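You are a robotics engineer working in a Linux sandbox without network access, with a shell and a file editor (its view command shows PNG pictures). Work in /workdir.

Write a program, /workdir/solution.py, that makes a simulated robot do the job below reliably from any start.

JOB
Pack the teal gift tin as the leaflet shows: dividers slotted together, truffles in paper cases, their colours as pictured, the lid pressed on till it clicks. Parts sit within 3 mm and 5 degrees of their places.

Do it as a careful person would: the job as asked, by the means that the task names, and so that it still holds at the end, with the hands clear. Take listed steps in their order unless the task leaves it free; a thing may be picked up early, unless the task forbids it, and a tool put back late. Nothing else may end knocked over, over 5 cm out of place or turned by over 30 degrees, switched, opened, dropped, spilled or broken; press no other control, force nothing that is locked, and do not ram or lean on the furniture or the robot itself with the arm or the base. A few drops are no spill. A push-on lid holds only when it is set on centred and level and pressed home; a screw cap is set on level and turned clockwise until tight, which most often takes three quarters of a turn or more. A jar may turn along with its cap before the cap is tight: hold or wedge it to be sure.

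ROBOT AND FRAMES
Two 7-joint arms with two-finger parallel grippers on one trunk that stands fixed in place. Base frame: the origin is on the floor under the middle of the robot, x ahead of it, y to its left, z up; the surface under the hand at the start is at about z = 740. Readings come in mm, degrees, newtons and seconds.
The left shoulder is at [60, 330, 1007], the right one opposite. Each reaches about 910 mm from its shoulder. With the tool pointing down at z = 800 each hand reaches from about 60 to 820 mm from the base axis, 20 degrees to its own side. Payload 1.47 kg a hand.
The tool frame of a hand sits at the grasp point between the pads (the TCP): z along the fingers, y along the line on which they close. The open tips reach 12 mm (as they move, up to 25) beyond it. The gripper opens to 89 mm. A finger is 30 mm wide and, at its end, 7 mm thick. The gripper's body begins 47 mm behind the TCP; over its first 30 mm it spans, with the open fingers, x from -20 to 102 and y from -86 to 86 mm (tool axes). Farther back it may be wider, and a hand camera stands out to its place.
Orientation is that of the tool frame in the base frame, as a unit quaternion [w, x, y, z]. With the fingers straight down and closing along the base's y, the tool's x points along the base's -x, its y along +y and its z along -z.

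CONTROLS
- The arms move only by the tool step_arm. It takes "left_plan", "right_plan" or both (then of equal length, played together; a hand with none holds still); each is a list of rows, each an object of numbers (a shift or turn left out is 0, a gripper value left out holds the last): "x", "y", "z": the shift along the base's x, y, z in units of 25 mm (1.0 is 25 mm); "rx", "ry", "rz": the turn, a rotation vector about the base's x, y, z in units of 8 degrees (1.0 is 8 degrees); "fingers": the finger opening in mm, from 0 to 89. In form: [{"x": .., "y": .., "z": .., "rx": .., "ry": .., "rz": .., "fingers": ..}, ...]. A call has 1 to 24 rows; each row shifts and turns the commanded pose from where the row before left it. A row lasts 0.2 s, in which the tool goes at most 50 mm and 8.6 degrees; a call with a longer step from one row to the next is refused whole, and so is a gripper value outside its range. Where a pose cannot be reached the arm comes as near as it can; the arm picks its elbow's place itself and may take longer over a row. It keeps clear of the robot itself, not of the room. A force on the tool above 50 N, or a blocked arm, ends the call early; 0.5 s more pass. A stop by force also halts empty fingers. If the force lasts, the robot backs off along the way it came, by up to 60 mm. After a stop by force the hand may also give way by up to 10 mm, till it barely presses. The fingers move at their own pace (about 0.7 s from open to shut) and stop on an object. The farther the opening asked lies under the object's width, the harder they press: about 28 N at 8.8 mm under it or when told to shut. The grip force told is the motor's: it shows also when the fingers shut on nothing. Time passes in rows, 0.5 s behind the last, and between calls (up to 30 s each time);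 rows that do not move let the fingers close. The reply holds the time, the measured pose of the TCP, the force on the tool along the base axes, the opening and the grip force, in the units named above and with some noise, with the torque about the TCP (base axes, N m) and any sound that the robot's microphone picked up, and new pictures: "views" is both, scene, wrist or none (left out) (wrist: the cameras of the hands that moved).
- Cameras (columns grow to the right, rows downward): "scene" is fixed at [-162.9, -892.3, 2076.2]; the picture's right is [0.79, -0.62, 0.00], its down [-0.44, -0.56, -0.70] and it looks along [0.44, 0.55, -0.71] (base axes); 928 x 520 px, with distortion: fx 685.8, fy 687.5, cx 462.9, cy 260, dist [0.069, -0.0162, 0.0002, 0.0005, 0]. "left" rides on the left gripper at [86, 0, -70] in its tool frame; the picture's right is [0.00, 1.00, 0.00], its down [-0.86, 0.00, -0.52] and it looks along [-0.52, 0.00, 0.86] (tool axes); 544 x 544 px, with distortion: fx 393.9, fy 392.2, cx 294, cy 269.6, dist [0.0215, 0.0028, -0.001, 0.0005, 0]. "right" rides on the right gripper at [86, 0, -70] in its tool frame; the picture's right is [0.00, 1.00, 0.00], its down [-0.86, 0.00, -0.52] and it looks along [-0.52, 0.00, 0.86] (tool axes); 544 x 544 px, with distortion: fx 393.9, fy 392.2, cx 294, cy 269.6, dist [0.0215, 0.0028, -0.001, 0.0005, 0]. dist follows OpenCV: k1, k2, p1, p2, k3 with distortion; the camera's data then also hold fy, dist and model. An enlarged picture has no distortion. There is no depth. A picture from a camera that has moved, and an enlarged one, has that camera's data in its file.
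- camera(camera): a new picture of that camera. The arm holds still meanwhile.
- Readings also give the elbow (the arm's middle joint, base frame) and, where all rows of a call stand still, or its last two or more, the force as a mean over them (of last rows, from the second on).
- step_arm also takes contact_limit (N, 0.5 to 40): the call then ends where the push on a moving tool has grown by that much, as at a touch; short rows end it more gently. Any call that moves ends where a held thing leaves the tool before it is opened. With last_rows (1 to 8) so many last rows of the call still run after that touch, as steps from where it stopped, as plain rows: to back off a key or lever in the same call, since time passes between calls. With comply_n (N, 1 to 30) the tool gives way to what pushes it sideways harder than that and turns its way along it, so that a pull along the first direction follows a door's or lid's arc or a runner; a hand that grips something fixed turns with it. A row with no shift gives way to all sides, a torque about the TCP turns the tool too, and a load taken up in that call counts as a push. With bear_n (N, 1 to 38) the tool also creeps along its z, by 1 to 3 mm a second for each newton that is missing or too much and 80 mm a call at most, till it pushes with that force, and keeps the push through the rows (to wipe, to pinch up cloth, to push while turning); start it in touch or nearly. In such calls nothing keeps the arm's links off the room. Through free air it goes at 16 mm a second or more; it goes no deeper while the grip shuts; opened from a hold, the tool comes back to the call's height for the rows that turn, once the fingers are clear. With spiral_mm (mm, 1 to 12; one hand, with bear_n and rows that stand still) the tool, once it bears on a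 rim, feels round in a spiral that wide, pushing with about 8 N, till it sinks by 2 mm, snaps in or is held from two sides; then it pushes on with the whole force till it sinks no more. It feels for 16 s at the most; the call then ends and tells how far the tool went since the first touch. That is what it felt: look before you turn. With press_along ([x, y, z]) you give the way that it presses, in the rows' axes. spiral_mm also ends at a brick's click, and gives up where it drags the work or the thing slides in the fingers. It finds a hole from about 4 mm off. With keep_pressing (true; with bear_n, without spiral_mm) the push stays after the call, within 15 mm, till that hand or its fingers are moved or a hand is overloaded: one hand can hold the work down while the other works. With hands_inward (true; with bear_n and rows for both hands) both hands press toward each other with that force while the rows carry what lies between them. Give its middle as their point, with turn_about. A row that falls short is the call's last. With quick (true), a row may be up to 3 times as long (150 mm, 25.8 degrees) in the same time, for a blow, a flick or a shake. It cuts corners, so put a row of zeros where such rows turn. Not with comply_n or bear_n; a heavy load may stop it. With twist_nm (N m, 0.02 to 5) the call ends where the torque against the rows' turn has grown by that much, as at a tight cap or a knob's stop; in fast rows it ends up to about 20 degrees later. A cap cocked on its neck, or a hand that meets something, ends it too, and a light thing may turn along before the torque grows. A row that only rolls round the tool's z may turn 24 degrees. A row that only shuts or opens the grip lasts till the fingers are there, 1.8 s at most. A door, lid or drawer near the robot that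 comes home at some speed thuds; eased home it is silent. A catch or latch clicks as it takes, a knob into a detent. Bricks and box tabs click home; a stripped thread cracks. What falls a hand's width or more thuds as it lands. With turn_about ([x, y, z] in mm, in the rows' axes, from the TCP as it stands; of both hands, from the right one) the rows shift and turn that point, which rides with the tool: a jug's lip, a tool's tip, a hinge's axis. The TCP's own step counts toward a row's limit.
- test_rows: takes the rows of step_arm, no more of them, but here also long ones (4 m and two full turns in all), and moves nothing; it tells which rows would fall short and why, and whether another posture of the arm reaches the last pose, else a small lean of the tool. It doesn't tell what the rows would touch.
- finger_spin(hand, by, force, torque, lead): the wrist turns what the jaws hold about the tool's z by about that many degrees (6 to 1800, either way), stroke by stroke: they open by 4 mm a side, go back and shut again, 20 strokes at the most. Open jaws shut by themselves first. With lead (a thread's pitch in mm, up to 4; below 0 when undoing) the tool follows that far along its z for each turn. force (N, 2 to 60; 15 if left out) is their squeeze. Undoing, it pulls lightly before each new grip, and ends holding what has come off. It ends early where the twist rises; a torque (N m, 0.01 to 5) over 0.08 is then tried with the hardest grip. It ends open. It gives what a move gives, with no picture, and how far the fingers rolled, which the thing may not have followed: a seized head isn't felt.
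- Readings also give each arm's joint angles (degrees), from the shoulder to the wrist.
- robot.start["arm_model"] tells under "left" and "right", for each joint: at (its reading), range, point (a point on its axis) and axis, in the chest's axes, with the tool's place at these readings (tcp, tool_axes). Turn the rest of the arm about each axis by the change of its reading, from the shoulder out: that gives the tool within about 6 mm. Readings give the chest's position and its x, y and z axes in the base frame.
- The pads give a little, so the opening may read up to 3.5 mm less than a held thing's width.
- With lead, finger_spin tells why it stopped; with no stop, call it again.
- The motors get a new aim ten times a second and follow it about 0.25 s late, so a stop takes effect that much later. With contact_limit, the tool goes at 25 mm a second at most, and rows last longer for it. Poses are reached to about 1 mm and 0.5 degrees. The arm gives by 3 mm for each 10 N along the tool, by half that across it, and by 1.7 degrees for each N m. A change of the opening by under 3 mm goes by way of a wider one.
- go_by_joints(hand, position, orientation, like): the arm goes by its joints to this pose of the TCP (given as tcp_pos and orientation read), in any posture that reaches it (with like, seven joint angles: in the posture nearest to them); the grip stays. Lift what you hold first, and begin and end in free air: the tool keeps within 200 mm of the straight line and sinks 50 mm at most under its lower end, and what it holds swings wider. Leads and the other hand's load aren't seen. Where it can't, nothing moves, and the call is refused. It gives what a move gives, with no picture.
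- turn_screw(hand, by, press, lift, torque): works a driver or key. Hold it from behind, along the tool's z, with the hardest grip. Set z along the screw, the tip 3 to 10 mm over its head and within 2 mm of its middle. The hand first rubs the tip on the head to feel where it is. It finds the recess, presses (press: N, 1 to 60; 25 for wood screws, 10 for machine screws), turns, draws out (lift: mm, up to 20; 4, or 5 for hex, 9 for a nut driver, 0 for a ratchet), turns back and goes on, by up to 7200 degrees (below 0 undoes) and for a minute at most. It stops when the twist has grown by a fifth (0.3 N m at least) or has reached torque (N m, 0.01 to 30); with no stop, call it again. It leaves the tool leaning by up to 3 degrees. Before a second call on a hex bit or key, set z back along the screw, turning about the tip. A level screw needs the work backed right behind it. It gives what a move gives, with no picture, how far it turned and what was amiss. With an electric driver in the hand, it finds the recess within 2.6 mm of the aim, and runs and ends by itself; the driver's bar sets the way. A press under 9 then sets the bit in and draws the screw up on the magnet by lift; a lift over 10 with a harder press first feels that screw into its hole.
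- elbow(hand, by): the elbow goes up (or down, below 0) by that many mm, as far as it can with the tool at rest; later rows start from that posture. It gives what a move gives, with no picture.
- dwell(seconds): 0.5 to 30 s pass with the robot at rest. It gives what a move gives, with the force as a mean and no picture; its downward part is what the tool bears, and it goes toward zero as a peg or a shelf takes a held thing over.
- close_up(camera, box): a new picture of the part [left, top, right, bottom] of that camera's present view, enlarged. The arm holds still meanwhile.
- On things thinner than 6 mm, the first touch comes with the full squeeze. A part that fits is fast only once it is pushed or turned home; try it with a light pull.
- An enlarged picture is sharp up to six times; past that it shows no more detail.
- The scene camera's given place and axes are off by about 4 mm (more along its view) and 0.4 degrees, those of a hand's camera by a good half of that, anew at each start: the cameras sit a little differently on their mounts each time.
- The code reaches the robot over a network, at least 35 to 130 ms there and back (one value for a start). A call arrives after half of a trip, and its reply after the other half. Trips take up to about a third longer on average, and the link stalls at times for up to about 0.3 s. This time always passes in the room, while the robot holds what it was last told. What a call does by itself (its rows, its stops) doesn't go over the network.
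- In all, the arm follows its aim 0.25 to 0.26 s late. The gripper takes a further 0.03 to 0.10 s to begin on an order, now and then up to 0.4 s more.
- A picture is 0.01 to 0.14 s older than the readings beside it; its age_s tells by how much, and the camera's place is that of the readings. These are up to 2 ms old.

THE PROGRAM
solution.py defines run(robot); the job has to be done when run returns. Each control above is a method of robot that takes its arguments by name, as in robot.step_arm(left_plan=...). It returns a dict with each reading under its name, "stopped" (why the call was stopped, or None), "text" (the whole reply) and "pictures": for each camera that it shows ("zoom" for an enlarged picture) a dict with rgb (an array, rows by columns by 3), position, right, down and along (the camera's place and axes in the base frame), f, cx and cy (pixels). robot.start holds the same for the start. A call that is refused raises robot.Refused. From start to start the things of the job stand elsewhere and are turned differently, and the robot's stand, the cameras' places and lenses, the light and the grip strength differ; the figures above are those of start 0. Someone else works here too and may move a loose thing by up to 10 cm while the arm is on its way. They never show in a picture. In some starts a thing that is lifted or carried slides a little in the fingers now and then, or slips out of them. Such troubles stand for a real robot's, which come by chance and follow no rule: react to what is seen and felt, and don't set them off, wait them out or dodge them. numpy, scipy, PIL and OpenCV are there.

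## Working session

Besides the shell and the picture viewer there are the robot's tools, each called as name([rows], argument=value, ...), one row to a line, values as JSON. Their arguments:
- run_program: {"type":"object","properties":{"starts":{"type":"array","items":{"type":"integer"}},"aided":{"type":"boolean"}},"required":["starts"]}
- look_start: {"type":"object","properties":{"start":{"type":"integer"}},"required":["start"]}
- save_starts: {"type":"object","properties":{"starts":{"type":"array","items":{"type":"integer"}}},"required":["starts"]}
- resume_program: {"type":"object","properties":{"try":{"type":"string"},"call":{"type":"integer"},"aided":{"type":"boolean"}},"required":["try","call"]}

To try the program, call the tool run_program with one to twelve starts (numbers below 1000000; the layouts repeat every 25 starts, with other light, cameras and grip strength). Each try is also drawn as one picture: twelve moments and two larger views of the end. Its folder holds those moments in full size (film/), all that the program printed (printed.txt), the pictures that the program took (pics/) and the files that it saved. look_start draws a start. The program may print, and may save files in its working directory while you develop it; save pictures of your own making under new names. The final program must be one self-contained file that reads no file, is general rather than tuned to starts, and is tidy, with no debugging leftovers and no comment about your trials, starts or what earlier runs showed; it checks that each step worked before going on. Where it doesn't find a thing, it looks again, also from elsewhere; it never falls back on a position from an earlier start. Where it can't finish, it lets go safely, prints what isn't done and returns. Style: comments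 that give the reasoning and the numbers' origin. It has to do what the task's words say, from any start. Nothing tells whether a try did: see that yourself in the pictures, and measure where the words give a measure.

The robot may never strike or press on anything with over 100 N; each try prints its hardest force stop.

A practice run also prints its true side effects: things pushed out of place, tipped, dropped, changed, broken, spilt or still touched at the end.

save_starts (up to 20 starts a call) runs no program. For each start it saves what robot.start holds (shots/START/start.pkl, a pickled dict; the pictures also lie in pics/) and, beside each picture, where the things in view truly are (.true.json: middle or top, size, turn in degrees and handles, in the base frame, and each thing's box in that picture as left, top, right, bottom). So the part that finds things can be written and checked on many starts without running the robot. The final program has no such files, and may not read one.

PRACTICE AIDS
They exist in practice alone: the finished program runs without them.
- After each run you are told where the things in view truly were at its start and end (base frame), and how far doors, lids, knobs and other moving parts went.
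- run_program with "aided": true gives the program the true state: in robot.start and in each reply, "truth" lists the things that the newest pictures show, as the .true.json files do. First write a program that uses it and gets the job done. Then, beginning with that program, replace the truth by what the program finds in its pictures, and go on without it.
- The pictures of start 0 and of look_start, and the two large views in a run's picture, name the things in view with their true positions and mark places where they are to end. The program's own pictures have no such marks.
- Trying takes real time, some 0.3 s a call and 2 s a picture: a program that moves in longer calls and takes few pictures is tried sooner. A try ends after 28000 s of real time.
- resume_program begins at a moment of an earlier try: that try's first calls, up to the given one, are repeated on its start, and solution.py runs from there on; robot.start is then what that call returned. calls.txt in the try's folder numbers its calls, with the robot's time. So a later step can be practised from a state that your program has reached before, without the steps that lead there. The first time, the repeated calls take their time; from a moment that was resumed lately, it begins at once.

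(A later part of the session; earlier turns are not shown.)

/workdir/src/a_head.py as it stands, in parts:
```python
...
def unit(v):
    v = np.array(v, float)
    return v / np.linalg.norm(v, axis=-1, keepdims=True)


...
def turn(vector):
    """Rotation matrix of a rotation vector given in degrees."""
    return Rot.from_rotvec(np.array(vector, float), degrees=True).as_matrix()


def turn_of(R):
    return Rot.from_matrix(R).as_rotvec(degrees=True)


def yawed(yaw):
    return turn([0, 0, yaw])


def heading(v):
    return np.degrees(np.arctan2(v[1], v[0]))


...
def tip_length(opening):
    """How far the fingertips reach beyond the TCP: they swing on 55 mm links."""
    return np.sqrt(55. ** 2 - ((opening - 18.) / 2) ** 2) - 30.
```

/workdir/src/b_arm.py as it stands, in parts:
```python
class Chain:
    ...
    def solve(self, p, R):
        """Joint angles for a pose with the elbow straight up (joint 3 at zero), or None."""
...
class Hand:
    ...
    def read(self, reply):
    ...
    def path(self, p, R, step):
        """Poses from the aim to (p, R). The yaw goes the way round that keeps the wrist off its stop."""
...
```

View /workdir/v/a.png

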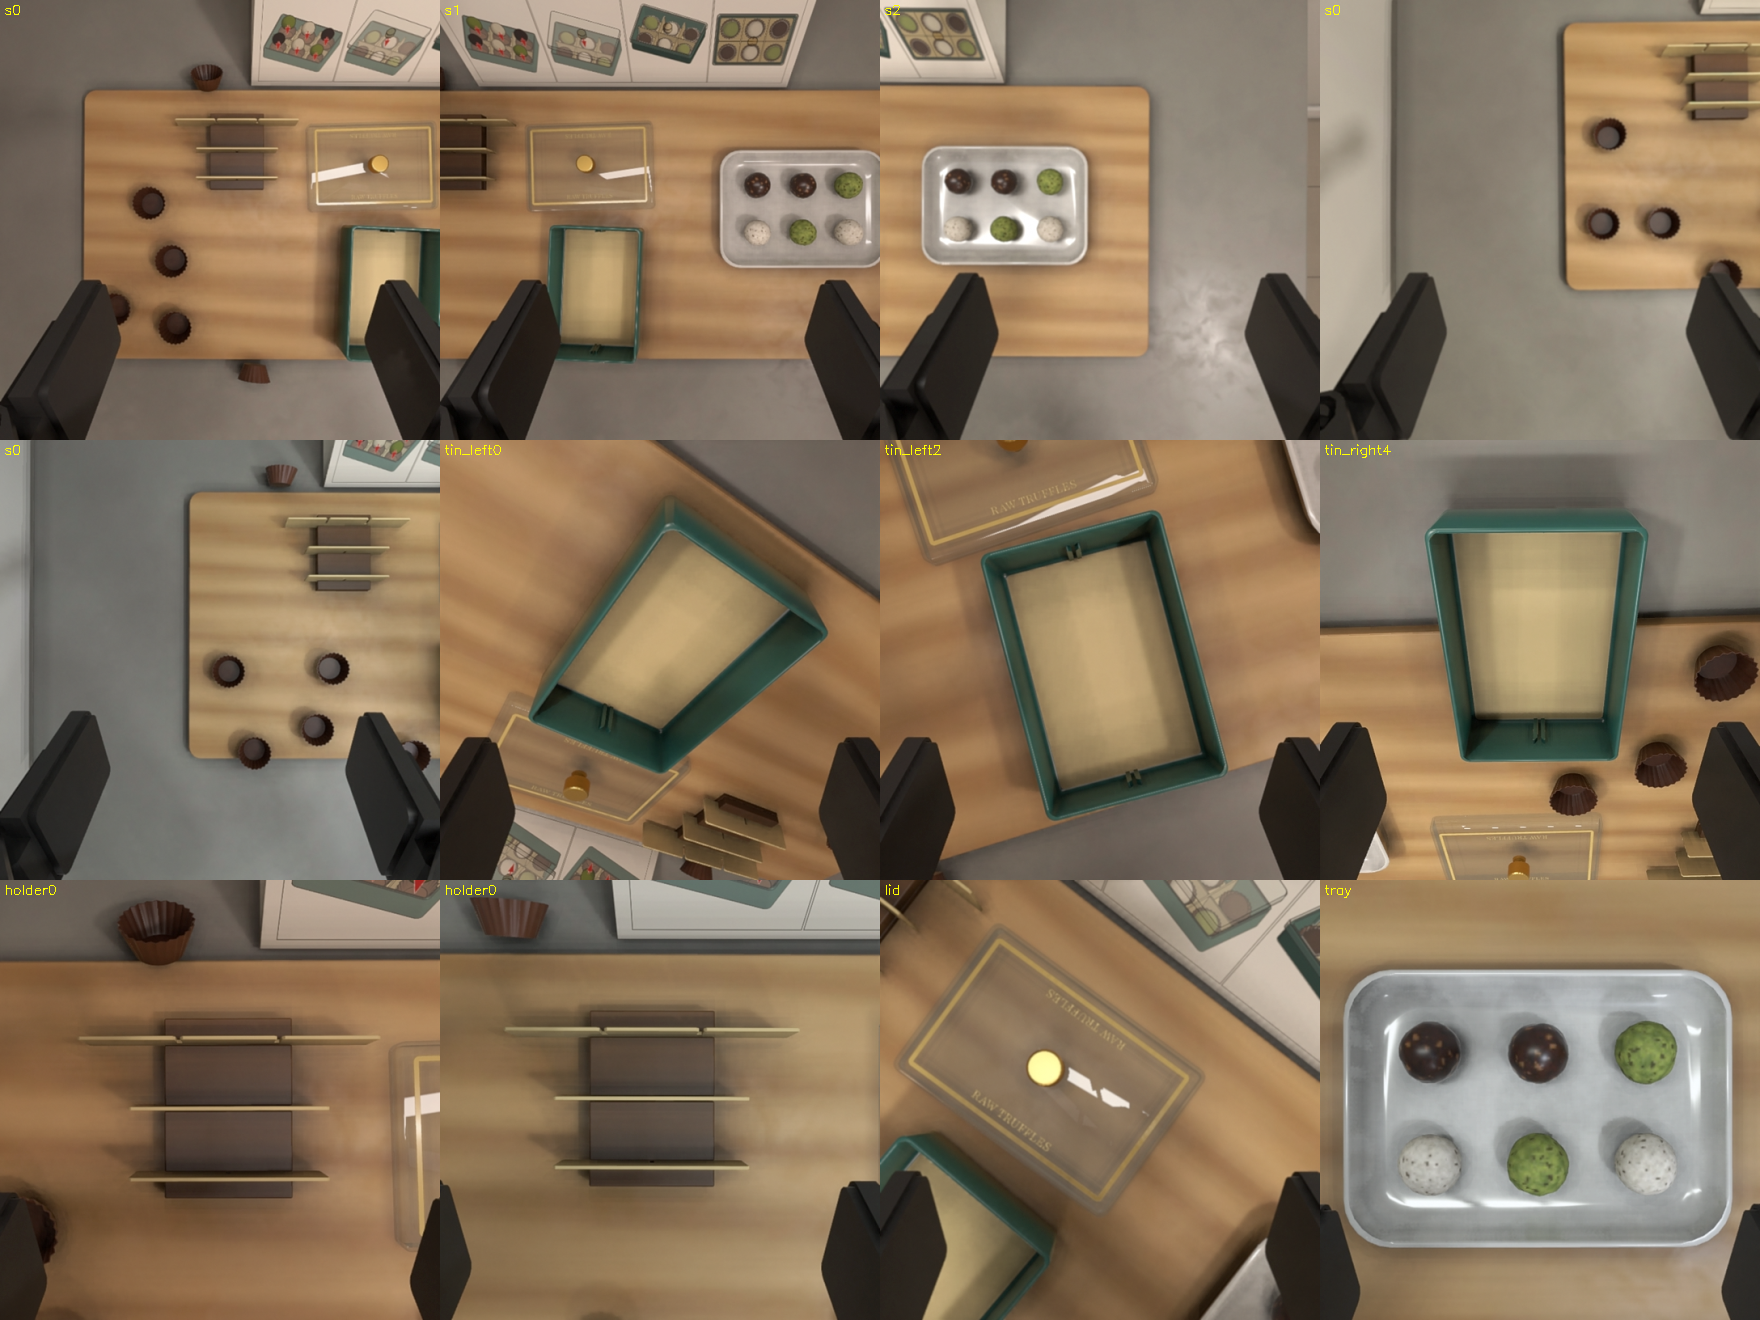

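View /workdir/v/b.png

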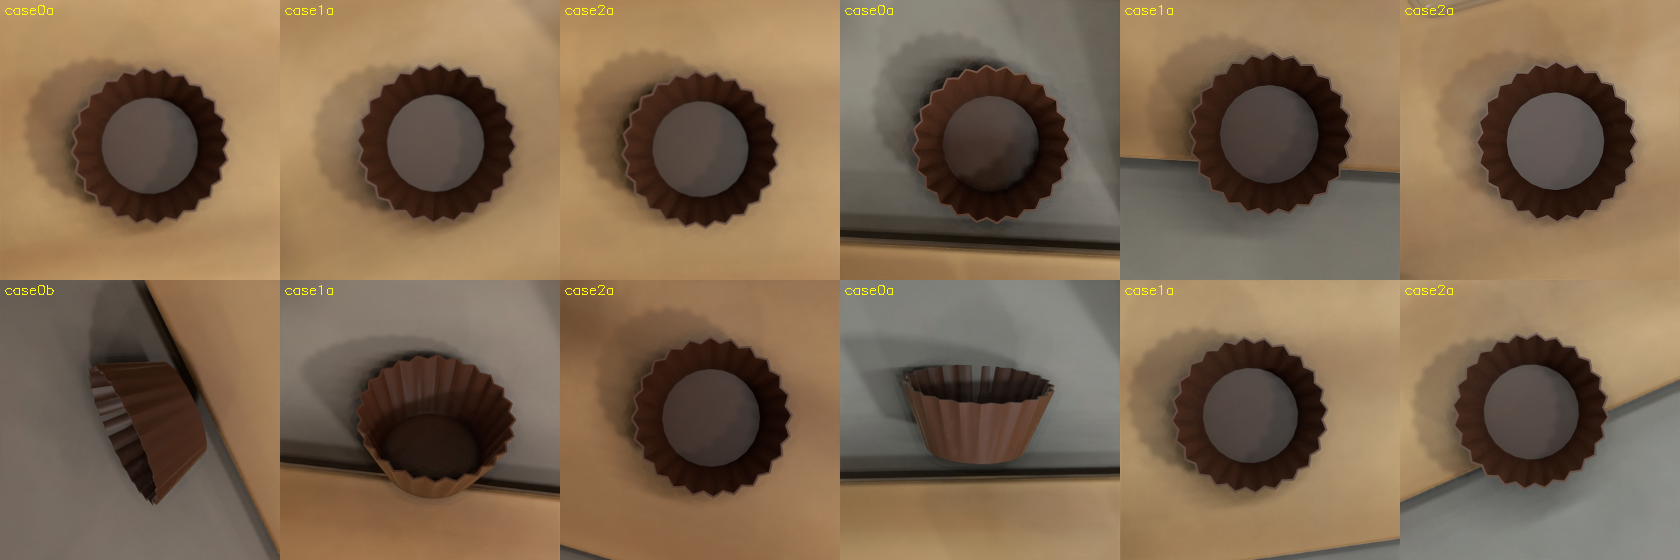

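```bash
cd /workdir; cat > src/c_view.py <<'E'
class Pose:
    """A body's place p and axes R in the base frame."""

    def __init__(self, p, R):
        self.p, self.R = np.array(p, float), R

    def out(self, points):
        return self.p + np.asarray(points, float) @ self.R.T

    def into(self, points):
        return (np.asarray(points, float) - self.p) @ self.R

    def __matmul__(self, other):
        return Pose(self.out(other.p), self.R @ other.R)

    def inverse(self):
        return Pose(-self.p @ self.R, self.R.T)

    def nudged(self, d):
        """Shifted by d[:3] mm along and turned by d[3:] degrees about its own axes."""
        return self @ Pose(d[:3], turn(d[3:]))

    @property
    def yaw(self):
        return heading(self.R[:, 0])

    @property
    def tilt(self):
        return np.degrees(np.arccos(np.clip(self.R[2, 2], -1, 1)))


LEVEL = Pose([0, 0, 0], np.eye(3))


class View:
    """A distortion-free picture, its camera's pose and the hand that took it."""

    def __init__(self, picture, mount, hand, opening, balance):
        self.rgb = picture['rgb'].astype(np.float32) * balance + 2
        self.f, self.centre = picture['f'], np.array([picture['cx'], picture['cy']])
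        axes = np.array([picture['right'], picture['down'], picture['along']], float).T
        self.told = Pose(picture['position'], Rot.from_matrix(axes).as_matrix())
        self.camera = self.told @ mount
        self.hand, self.opening = hand, opening
        self.made = {}

    def signal(self, kind):
        if kind not in self.made:
            self.made[kind] = kind(*np.moveaxis(cv2.GaussianBlur(self.rgb, (0, 0), 0.7), -1, 0)).astype(np.float32)
        return self.made[kind]

    def project(self, points):
        X = self.camera.into(points)
        return self.centre + self.f * X[..., :2] / np.maximum(X[..., 2:], 1)

    def sees(self, points, margin=0.):
        """Which points lie in the picture and are not behind the hand's own fingers."""
        uv = self.project(points)
        seen = np.all((uv > margin) & (uv < np.array(self.rgb.shape[1::-1]) - 1 - margin), axis=-1)
        eye, X = self.hand.into(self.camera.p), self.hand.into(points)
        tip = tip_length(self.opening)
        for x in (17, 6, -6, -17):                  # slices through the fingers' width
            share = (eye[0] - x) / np.maximum(eye[0] - X[..., 0], 1e-6)
            y, z = np.abs(eye[1] + share * (X[..., 1] - eye[1])), eye[2] + share * (X[..., 2] - eye[2])
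            outer = self.opening / 2 + np.where(z > tip - 7, 8, np.where(z > tip - 36, 15, 45))
            seen &= ~((share < 1) & (z < tip + 2) & (y > self.opening / 2 - 2) & (y < outer))
        return seen

    def sample(self, image, uv):
        uv = np.asarray(uv, np.float32)
        grid = uv if uv.ndim == 3 else uv.reshape(1, -1, 2)
        got = cv2.remap(image, grid, None, cv2.INTER_LINEAR, borderMode=cv2.BORDER_REPLICATE)
        return got if uv.ndim == 3 else got[0]

    def at(self, kind, points):
        return self.sample(self.signal(kind), self.project(points))

    def on_level(self, uv, z):
        rays = np.c_[(np.atleast_2d(uv) - self.centre) / self.f, np.ones(len(np.atleast_2d(uv)))] @ self.camera.R.T
        return self.camera.p + rays * ((z - self.camera.p[2]) / rays[:, 2:])


def grid(centre, half, step):
    """Points of a level square; rows run along y, columns along x."""
    ticks = np.arange(-half, half + step / 2, step)
    x, y = np.meshgrid(centre[0] + ticks, centre[1] + ticks)
    return np.stack([x, y, np.full_like(x, centre[2])], -1)


def search(image, points, marks, yaws):
    """Best level placing of a template, a list of (points, weight), on an image sampled at a grid's points."""
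    step = points[0, 1, 0] - points[0, 0, 0]
    half = int(max(np.linalg.norm(m[:, :2], axis=1).max() for m, _ in marks) / step) + 2
    best = (-np.inf, None)
    for yaw in yaws:
        kernel = np.zeros((2 * half + 1,) * 2, np.float32)
        for m, weight in marks:
            col, row = np.rint(m[:, :2] @ yawed(yaw)[:2, :2].T / step + half).astype(int).T
            np.add.at(kernel, (row, col), weight / len(m))
        score = cv2.filter2D(image.astype(np.float32), -1, kernel, borderType=cv2.BORDER_CONSTANT)
        at = np.unravel_index(score.argmax(), score.shape)
        if score[at] > best[0]:
            best = (score[at], Pose(points[at], yawed(yaw)))
    return best


def segment(a, b, outward, spacing=2.):
    """Edge samples from a to b, as rows of point, tangent and the direction that leads off the body."""
    a, b = np.array(a, float), np.array(b, float)
    n = max(1, int(np.linalg.norm(b - a) / spacing))
    points = a + (np.arange(n)[:, None] + 0.5) / n * (b - a)
    return np.c_[points, np.tile(np.r_[unit(b - a), outward], (n, 1))]


def rectangle(half_x, half_y, z, corner=0., spacing=2.):
    """Edge samples of a level rectangle's four sides, stopping `corner` short of its corners."""
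    sides = []
    for s in (1, -1):
        sides.append(segment([corner - half_x, s * half_y, z], [half_x - corner, s * half_y, z], [0, s, 0], spacing))
        sides.append(segment([s * half_x, corner - half_y, z], [s * half_x, half_y - corner, z], [s, 0, 0], spacing))
    return np.vstack(sides)


def find_edges(view, pose, samples, kind, contrast, reach):
    """Seek each sample's edge within `reach` mm: the place where the signal drops most on the way off the body."""
    P = pose.out(samples[:, :3])
    uv = view.project(P)
    along = unit(view.project(P + 0.1 * samples[:, 3:6] @ pose.R.T) - uv + 1e-9)
    normal = along[:, ::-1] * [1, -1]
    normal *= np.sign(np.sum(normal * (view.project(P + 0.1 * samples[:, 6:9] @ pose.R.T) - uv), 1))[:, None]
    scale = view.f / np.linalg.norm(pose.p - view.camera.p)
    step = max(0.5, 0.1 * scale)
    ticks = np.arange(-np.ceil(reach * scale / step) - 8, np.ceil(reach * scale / step) + 9) * step
    lines = uv[:, None] + ticks[None, :, None] * normal[:, None]
    profile = sum(view.sample(view.signal(kind), lines + 0.3 * scale * k * along[:, None]) for k in (-1, 0, 1)) / 3
    drop = -ndimage.gaussian_filter1d(profile, 1.6, axis=1, order=1)
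    i = 8 + drop[:, 8:-8].argmax(1)
    n = np.arange(len(i))
    before, peak, after = drop[n, i - 1], drop[n, i], drop[n, i + 1]
    offset = ticks[i] + step * np.clip((after - before) / np.maximum(2 * (2 * peak - before - after), 1e-9), -1, 1)
    seen = view.sees(P, 3)
    good = seen & (profile[n, i - 6] - profile[n, i + 6] > contrast) & (peak >= before) & (peak >= after)
    return P, normal, offset, seen, good


def fit(views, outline, pose, slack, reaches, mount_slack=None):
    """Move a body till its outline lies on the pictures' edges.

    outline(eye) gives a list of (samples, signal, least contrast) for an eye in the body's frame; `slack` is
    how far the body may be off along and about its axes. With `mount_slack` the camera's place on the hand is
    fitted too. Returns the pose and the share of the visible outline that lies on an edge.
    """
    slack = np.r_[slack, np.zeros(6) if mount_slack is None else mount_slack] + 1e-4
    total, share = np.zeros(12), 0.
    for reach in reaches:
        rows, misses, count = [], [], 0
        for view in views:
            for samples, kind, contrast in outline(pose.into(view.camera.p)):
                P, normal, offset, seen, good = find_edges(view, pose, samples, kind, contrast, reach)
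                count += seen.sum()
                P, normal, offset = P[good], normal[good], offset[good]
                X = view.camera.into(P)
                push = np.c_[normal, -np.sum(normal * X[:, :2], 1) / X[:, 2]]      # mm of edge shift per mm
                body = push @ view.camera.R.T @ pose.R
                rows.append(np.c_[body, np.radians(np.cross(pose.into(P), body)), -push, -np.radians(np.cross(X, push))])
                misses.append(offset * X[:, 2] / view.f)
        J, miss = np.vstack(rows), np.concatenate(misses)
        if len(miss) < 8:
            return pose, 0.
        d = np.zeros(12)
        for width in np.geomspace(reach, max(reach / 6, 0.2), 6):
            weight = 1 / (1 + ((miss - J @ d) / width) ** 2) ** 2 / max(0.4, reach / 3) ** 2
            d = np.linalg.solve((J.T * weight) @ J + np.diag(slack ** -2), (J.T * weight) @ miss - total / slack ** 2)
        total += d
        pose = pose.nudged(d[:6])
        if mount_slack is not None:
            for view in views:
                view.camera = view.camera.nudged(d[6:])
        share = np.sum(np.abs(miss - J @ d) < 0.45 * max(1, reach / 1.5)) / max(count, 1)
    return pose, share
E
cat > src/d_tin.py <<'E'
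def green_lead(r, g, b):
    return g - r


def teal(r, g, b):
    return np.clip(((g - r) / (g + r) - 0.08) / 0.08, 0, 1) * (b > 0.65 * g)


RIM = [79.5, 53.5, 43.5, 1.5]
FLOOR = [75.5, 49.5, 6]


def tin_outline(eye, empty=False):
    rim = rectangle(*RIM[:3], corner=8)
    beyond = np.sum((eye - rim[:, :3]) * rim[:, 6:9], 1)
    clear = (beyond < 0) | (beyond > 30)
    rim, beyond = rim[clear], beyond[clear]
    rim[beyond > 0, 6:9] *= -1
    side = unit(np.cross(rim[:, 3:6], rim[:, :3] - eye))
    rim[:, :3] += RIM[3] * side * np.sign(np.sum(side * rim[:, 6:9], 1))[:, None]
    if empty:
        floor = rectangle(*FLOOR, corner=8)
        floor = floor[np.sum((eye - floor[:, :3]) * floor[:, 6:9], 1) < -25]
        floor[:, 6:9] *= -1
        rim = np.vstack([rim, floor])
    return [(rim, green_lead, 12)]


def spot_tin(view, near, half):
    points = grid([near[0], near[1], 754 + RIM[2]], half, 2.)
    image = (view.at(teal, points) - 0.3) * view.sees(points)
    marks = [(rectangle(79, 53, 0), 1), (rectangle(86, 60, 0), -0.5), (rectangle(97, 71, 0), -0.25),
             (rectangle(40, 14, 0), -0.25)]
    score, pose = search(image, points, marks, range(-90, 90, 3))
    return score, Pose([pose.p[0], pose.p[1], 754], pose.R)
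E
cat > dev/lib.py <<'E'
import glob,pickle,sys,time,os
for f in sorted(glob.glob('/workdir/src/*.py')): exec(compile(open(f).read(),f,'exec'))
np.set_printoptions(suppress=True,precision=2,linewidth=170)
def load(path,hand=None,mount=LEVEL,balance=1.):
    p,r=pickle.load(open(path if path.endswith('.pkl') else path+'.pkl','rb'))
    if hand is None:
        hand=min((h for h in ('left','right') if h+'_tcp_pos' in r),key=lambda h:abs(np.linalg.norm(p['position']-r[h+'_tcp_pos'])-111))
    w,x,y,z=r[hand+'_orientation']
    v=View(p,mount,Pose(r[hand+'_tcp_pos'],Rot.from_quat([x,y,z,w]).as_matrix()),r[hand+'_width'],balance); v.reply=r; v.name=path
    return v
def true(run,name):
    return [t for k,t in pickle.load(open(run+'/things.pkl','rb')).items() if name in k[0]]
def draw(view,pose,outline,im=None,col=(255,0,255)):
    im=np.clip(view.rgb,0,255).astype(np.uint8).copy() if im is None else im
    for s,_,_ in outline(pose.into(view.camera.p)):
        for u in view.project(pose.out(s[:,:3])): cv2.circle(im,(int(round(u[0])),int(round(u[1]))),0,col,-1)
    return im
def sheet(ims,nc,name,size=None):
    ims=[cv2.resize(i,(size,size),interpolation=cv2.INTER_AREA) if size else i for i in ims]
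    ims=[np.dstack([i]*3) if i.ndim==2 else i for i in ims]
    ims=[np.clip(i,0,255).astype(np.uint8) for i in ims]
    while len(ims)%nc: ims.append(ims[0]*0)
    cv2.imwrite('/workdir/v/%s.png'%name,np.vstack([np.hstack(ims[i:i+nc]) for i in range(0,len(ims),nc)])[:,:,::-1])
E
cat > dev/t_cal.py <<'E'
exec(open('/workdir/dev/lib.py').read())
data=[]
for run in sorted(glob.glob('runs/010_*')):
    t0=time.time()
    v=load(run+'/s1'); sc,p0=spot_tin(v,[580,80],260); p0,sh=fit([v],tin_outline,p0,[9,9,0,0,0,5],[6,3,1.5])
    print(run,'spot %.2f %.2f'%(sc,sh),p0.p,'%.1f'%p0.yaw,'%.1fs'%(time.time()-t0))
    for h in ('left','right'):
        vs=[load(f,h) for f in sorted(glob.glob(run+'/tin_%s?.pkl'%h))]
        p,sh=fit(vs,lambda e:tin_outline(e,True),p0,[9,9,2,3,3,5],[7,4,2,1.2,1.2],[3,3,3,.4,.4,.4])
        m=vs[0].told.inverse()@vs[0].camera
        print('  ',h,p.p,turn_of(p.R),'%.2f'%sh,'mount',m.p,turn_of(m.R))
        for v in vs:
            q,s=fit([v],tin_outline,p,[3,3,0,0,0,3],[2,1.2]); print('        ',(q.p-p.p)[:2],'%.2f %.2f'%(q.yaw-p.yaw,s),end='')
        print()
        data.append((vs,p))
# residuals by edge class
res={}
for vs,p in data:
    for v in vs:
        for s,k,c in tin_outline(p.into(v.camera.p),True):
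            P,n,o,seen,good=find_edges(v,p,s,k,c,1.5); o=o*v.camera.into(P)[:,2]/v.f
            eye=p.into(v.camera.p)
            for si,oi,g in zip(s,o,good):
                if g: res.setdefault(('floor' if si[2]<10 else 'rim','end' if abs(si[6])>.5 else 'side','out' if si[:3]@si[6:9]>0 else 'in', int(np.degrees(np.arctan2(abs((eye-si[:3])@si[6:9]),eye[2]-si[2]))//20*20)),[]).append(oi)
for k in sorted(res): print(k,len(res[k]),'%.2f %.2f'%(np.median(res[k]),np.std(res[k])))
E
python3 dev/t_cal.py
```

```text
Traceback (most recent call last):
  File "/workdir/dev/t_cal.py", line 5, in <module>
    v=load(run+'/s1'); sc,p0=spot_tin(v,[580,80],260); p0,sh=fit([v],tin_outline,p0,[9,9,0,0,0,5],[6,3,1.5])
  File "<string>", line 7, in load
ValueError: min() iterable argument is empty
```

```bash
cd /workdir && ls -la . src dev runs | head -100 && cat src/a_head.py src/b_arm.py
```

```text
.:
total 60
drwxr-xr-x  9 agent agent  4096 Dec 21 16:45 .
drwxr-xr-x 22 root  root   4096 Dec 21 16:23 ..
drwxr-xr-x  2 agent agent  4096 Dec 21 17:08 dev
drwxr-xr-x  2 agent agent  4096 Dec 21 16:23 pics
drwxr-xr-x 13 agent agent  4096 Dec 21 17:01 runs
drwxr-xr-x 27 agent agent  4096 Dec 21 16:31 shots
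-rw-r--r--  1 agent agent 13340 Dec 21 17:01 solution.py
drwxr-xr-x  2 agent agent  4096 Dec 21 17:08 src
drwxr-xr-x  3 agent agent  4096 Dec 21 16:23 start0
-rw-r--r--  1 agent agent   597 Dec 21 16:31 tab.py
drwxr-xr-x  2 agent agent  4096 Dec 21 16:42 v

dev:
total 72
drwxr-xr-x 2 agent agent 4096 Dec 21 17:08 .
drwxr-xr-x 9 agent agent 4096 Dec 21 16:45 ..
-rw-r--r-- 1 agent agent 4036 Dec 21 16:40 base.py
-rw-r--r-- 1 agent agent  851 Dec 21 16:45 dbg.py
-rw-r--r-- 1 agent agent 1024 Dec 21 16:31 e1.py
-rw-r--r-- 1 agent agent 1995 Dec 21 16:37 e2.py
-rw-r--r-- 1 agent agent 1789 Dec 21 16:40 e3.py
-rw-r--r-- 1 agent agent 1597 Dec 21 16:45 e4.py
-rw-r--r-- 1 agent agent  531 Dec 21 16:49 e5.py
-rw-r--r-- 1 agent agent 3106 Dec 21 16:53 e6.py
-rw-r--r-- 1 agent agent 4500 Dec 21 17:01 e7.py
-rw-r--r-- 1 agent agent 2077 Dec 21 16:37 kin.py
-rw-r--r-- 1 agent agent  950 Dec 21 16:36 leafcheck.py
-rw-r--r-- 1 agent agent 1469 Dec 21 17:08 lib.py
-rw-r--r-- 1 agent agent  718 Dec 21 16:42 mont.py
-rw-r--r-- 1 agent agent 1431 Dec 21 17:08 t_cal.py
-rw-r--r-- 1 agent agent  812 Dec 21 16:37 t_kin.py

runs:
total 52
drwxr-xr-x 13 agent agent 4096 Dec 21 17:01 .
drwxr-xr-x  9 agent agent 4096 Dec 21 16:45 ..
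drwxr-xr-x  3 agent agent 4096 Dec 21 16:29 002_start1
drwxr-xr-x  4 agent agent 4096 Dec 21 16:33 004_start0
drwxr-xr-x  4 agent agent 4096 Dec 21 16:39 005_start5
drwxr-xr-x  4 agent agent 4096 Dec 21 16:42 006_start23
drwxr-xr-x  4 agent agent 4096 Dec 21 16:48 007_start23
drwxr-xr-x  4 agent agent 4096 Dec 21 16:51 008_start23
drwxr-xr-x  4 agent agent 4096 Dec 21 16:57 009_start23
drwxr-xr-x  4 agent agent 4096 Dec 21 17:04 010_start1
drwxr-xr-x  4 agent agent 4096 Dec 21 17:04 010_start5
drwxr-xr-x  4 agent agent 4096 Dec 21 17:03 010_start7
drwxr-xr-x  4 agent agent 4096 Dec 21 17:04 010_start8

src:
total 36
drwxr-xr-x 2 agent agent 4096 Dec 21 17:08 .
drwxr-xr-x 9 agent agent 4096 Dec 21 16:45 ..
-rw-r--r-- 1 agent agent 1635 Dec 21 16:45 a_head.py
-rw-r--r-- 1 agent agent 6354 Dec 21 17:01 b_arm.py
-rw-r--r-- 1 agent agent 8591 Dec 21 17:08 c_view.py
-rw-r--r-- 1 agent agent 1250 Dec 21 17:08 d_tin.py
import numpy as np
import cv2
from scipy import ndimage, optimize
from scipy.spatial.transform import Rotation as Rot

UP = np.array([0., 0., 1.])
NATURAL = np.diag([1., -1., -1.])


class Trouble(Exception):
    """A step can't be done."""


def unit(v):
    v = np.array(v, float)
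    return v / np.linalg.norm(v, axis=-1, keepdims=True)


def wrap(angle, period=360.):
    return (angle + period / 2) % period - period / 2


def turn(vector):
    """Rotation matrix of a rotation vector given in degrees."""
    return Rot.from_rotvec(np.array(vector, float), degrees=True).as_matrix()


def turn_of(R):
    return Rot.from_matrix(R).as_rotvec(degrees=True)


def yawed(yaw):
    return turn([0, 0, yaw])


def heading(v):
    return np.degrees(np.arctan2(v[1], v[0]))


def tool(yaw, pitch=0., roll=0.):
    """Fingers down with the camera's side toward `yaw`; `pitch` swings the fingertips toward that side."""
    return yawed(yaw) @ turn([roll, -pitch, 0]) @ NATURAL


def swing_between(a, b):
    """The shortest turn that takes direction a to direction b."""
    axis = np.cross(a, b)
    size = np.linalg.norm(axis)
    return np.eye(3) if size < 1e-9 else turn(axis / size * np.degrees(np.arctan2(size, np.dot(a, b))))


def split(R):
    """Undo tool(): the yaw, and the lean as a rotation vector in the yawed frame."""
    upright = swing_between(R[:, 2], -UP) @ R
    yaw = heading(upright[:, 0])
    return yaw, turn_of(yawed(-yaw) @ R @ NATURAL)


def tip_length(opening):
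    """How far the fingertips reach beyond the TCP: they swing on 55 mm links."""
    return np.sqrt(55. ** 2 - ((opening - 18.) / 2) ** 2) - 30.
class Chain:
    """An arm's kinematics, from the model that the robot gives at the start."""

    def __init__(self, model, chest):
        self.at = np.array(model['at'], float)
        self.limits = np.array(model['range'], float)
        self.points = np.array(model['point'], float) + chest
        self.axes = unit(model['axis'])
        self.tcp = np.array(model['tcp'], float) + chest
        self.tool = Rot.from_matrix(np.array(model['tool_axes'], float).T).as_matrix()
        self.shoulder = self.points[0]

    def forward(self, q):
        R, t = np.eye(3), np.zeros(3)
        points, axes = [], []
        for p, a, T in zip(self.points, self.axes, turn(self.axes * (q - self.at)[:, None])):
            points.append(R @ p + t)
            axes.append(R @ a)
            R, t = R @ T, t + R @ (p - T @ p)
        return R @ self.tcp + t, R @ self.tool, np.array(points), np.array(axes)

    def azimuth(self, p):
        return heading(p - self.shoulder)

    def solve(self, p, R):
        """Joint angles for a pose with the elbow straight up (joint 3 at zero), or None."""
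        q = np.array([self.azimuth(p - 250 * R[:, 2]) * self.axes[0][2], 20, 0, 95, 0, 65, 0.])
        _, R0, _, axes = self.forward(q)
        q[6] = np.degrees(np.arctan2(np.cross(R0[:, 0], R[:, 0]) @ axes[6], R0[:, 0] @ R[:, 0]))
        free = [0, 1, 3, 4, 5, 6]
        for _ in range(25):
            p1, R1, points, axes = self.forward(q)
            error = np.r_[p - p1, 200 * np.radians(turn_of(R @ R1.T))]
            if np.linalg.norm(error) < 0.5:
                q[6] = wrap(q[6])
                return q
            J = np.vstack([np.cross(axes, p1 - points).T, 200 * axes.T])[:, free]
            step = np.degrees(np.linalg.solve(J.T @ J + 50 * np.eye(6), J.T @ error))
            q[free] += step * min(1, 20 / np.abs(step).max())
            q[3] = max(q[3], 26)            # the elbow is straight at 23 degrees
        return None

    def ease(self, p, R):
        """Degrees to spare before a stretched elbow or a joint's stop; below 0 the pose is out of reach."""
        q = self.solve(p, R)
        if q is None:
            return -90.
        stops = np.minimum(q - self.limits[:, 0], self.limits[:, 1] - q)
        return min(q[3] - 35, stops.min() - 8)


class Hand:
    """One arm. Rows add up on the commanded pose, so that pose is tracked here as `aim`."""

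    def __init__(self, robot, name):
        self.robot, self.name = robot, name
        self.chain = Chain(robot.start['arm_model'][name], np.array(robot.start['chest position']))
        self.read(robot.start)
        self.aim = (self.p, self.R)

    def read(self, reply):
        w, x, y, z = reply[self.name + '_orientation']
        self.p = np.array(reply[self.name + '_tcp_pos'], float)
        self.R = Rot.from_quat([x, y, z, w]).as_matrix()
        self.width = reply[self.name + '_width']
        self.squeeze = reply[self.name + '_finger_force']
        self.force = np.array(reply[self.name + '_contact_force'], float)
        self.joints = np.array(reply[self.name + '_joint angles'], float)
        self.reply = reply

    def play(self, rows, **options):
        self.read(self.robot.step_arm(**{self.name + '_plan': rows}, **options))
        return self.reply['stopped']

    def path(self, p, R, step):
        """Poses from the aim to (p, R). The yaw goes the way round that keeps the wrist off its stop."""
        p0, R0 = self.aim
        (yaw0, lean0), (yaw1, lean1) = split(R0), split(R)
        yaw0, yaw1 = (self.chain.azimuth(q) + wrap(a - self.chain.azimuth(q)) for q, a in ((p0, yaw0), (p, yaw1)))
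        if np.linalg.norm(turn_of(R @ R0.T)) < 10:
            yaw1 = yaw0 + wrap(yaw1 - yaw0)
        degrees = abs(yaw1 - yaw0) + np.linalg.norm(lean1 - lean0)
        n = int(max(1, np.ceil(np.linalg.norm(p - p0) / step), np.ceil(degrees / 8.4)))
        return [(p0 + s * (p - p0), yawed(yaw0 + s * (yaw1 - yaw0)) @ turn(lean0 + s * (lean1 - lean0)) @ NATURAL)
                for s in np.arange(1, n + 1) / n]

    def move(self, p, R=None, step=40., fingers=None, touch=None):
        """Go in a straight line, `step` mm a row. With `touch` (N), stop there and return True."""
        if np.linalg.norm(self.p - self.aim[0]) > 2.6 or np.linalg.norm(turn_of(self.R @ self.aim[1].T)) > 1.2:
            self.aim = (self.p, self.R)     # a hand that was held back goes on from where it is
        poses = self.path(np.array(p, float), self.aim[1] if R is None else R, step)
        options = {} if touch is None else {'contact_limit': touch}
        while poses:
            part, poses = poses[:24], poses[24:]
            start, rows = self.aim[0], []
            for q, S in part:
                numbers = np.r_[(q - self.aim[0]) / 25, turn_of(S @ self.aim[1].T) / 8]
                rows.append(dict(zip(('x', 'y', 'z', 'rx', 'ry', 'rz'), map(float, numbers))))
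                self.aim = (q, S)
            if fingers is not None:
                rows[0]['fingers'] = float(fingers)
            if self.play(rows, **options):
                way = unit(self.aim[0] - start + 1e-9)
                same = np.linalg.norm(turn_of(self.aim[1] @ self.R.T)) < 1
                self.aim = (start + way * ((self.p - start) @ way), self.aim[1] if same else self.R)
                return True
        return False

    def shift(self, d, **options):
        return self.move(self.aim[0] + d, **options)

    def grip(self, opening):
        self.play([{'fingers': float(opening)}])
        return self.width

    def jump(self, p, R):
        """Go by the joints, which also sets the elbow straight up."""
        x, y, z, w = map(float, Rot.from_matrix(R).as_quat())
        like = self.chain.solve(np.array(p, float), R)
        self.read(self.robot.go_by_joints(hand=self.name, position=[float(v) for v in p],
                                          orientation=[w, x, y, z], like=[float(v) for v in like]))
        self.aim = (np.array(p, float), R)

    def settle(self, p, within=0.45, tries=6):
        """The joints stick and then jump by about a millimetre: nudge till the reading is near p sideways."""
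        for _ in range(tries):
            error = p - self.p
            if np.linalg.norm(error[:2]) <= within and abs(error[2]) < 1.2:
                break
            self.shift(np.clip(error * [0.8, 0.8, 0.6], -2, 2))
```

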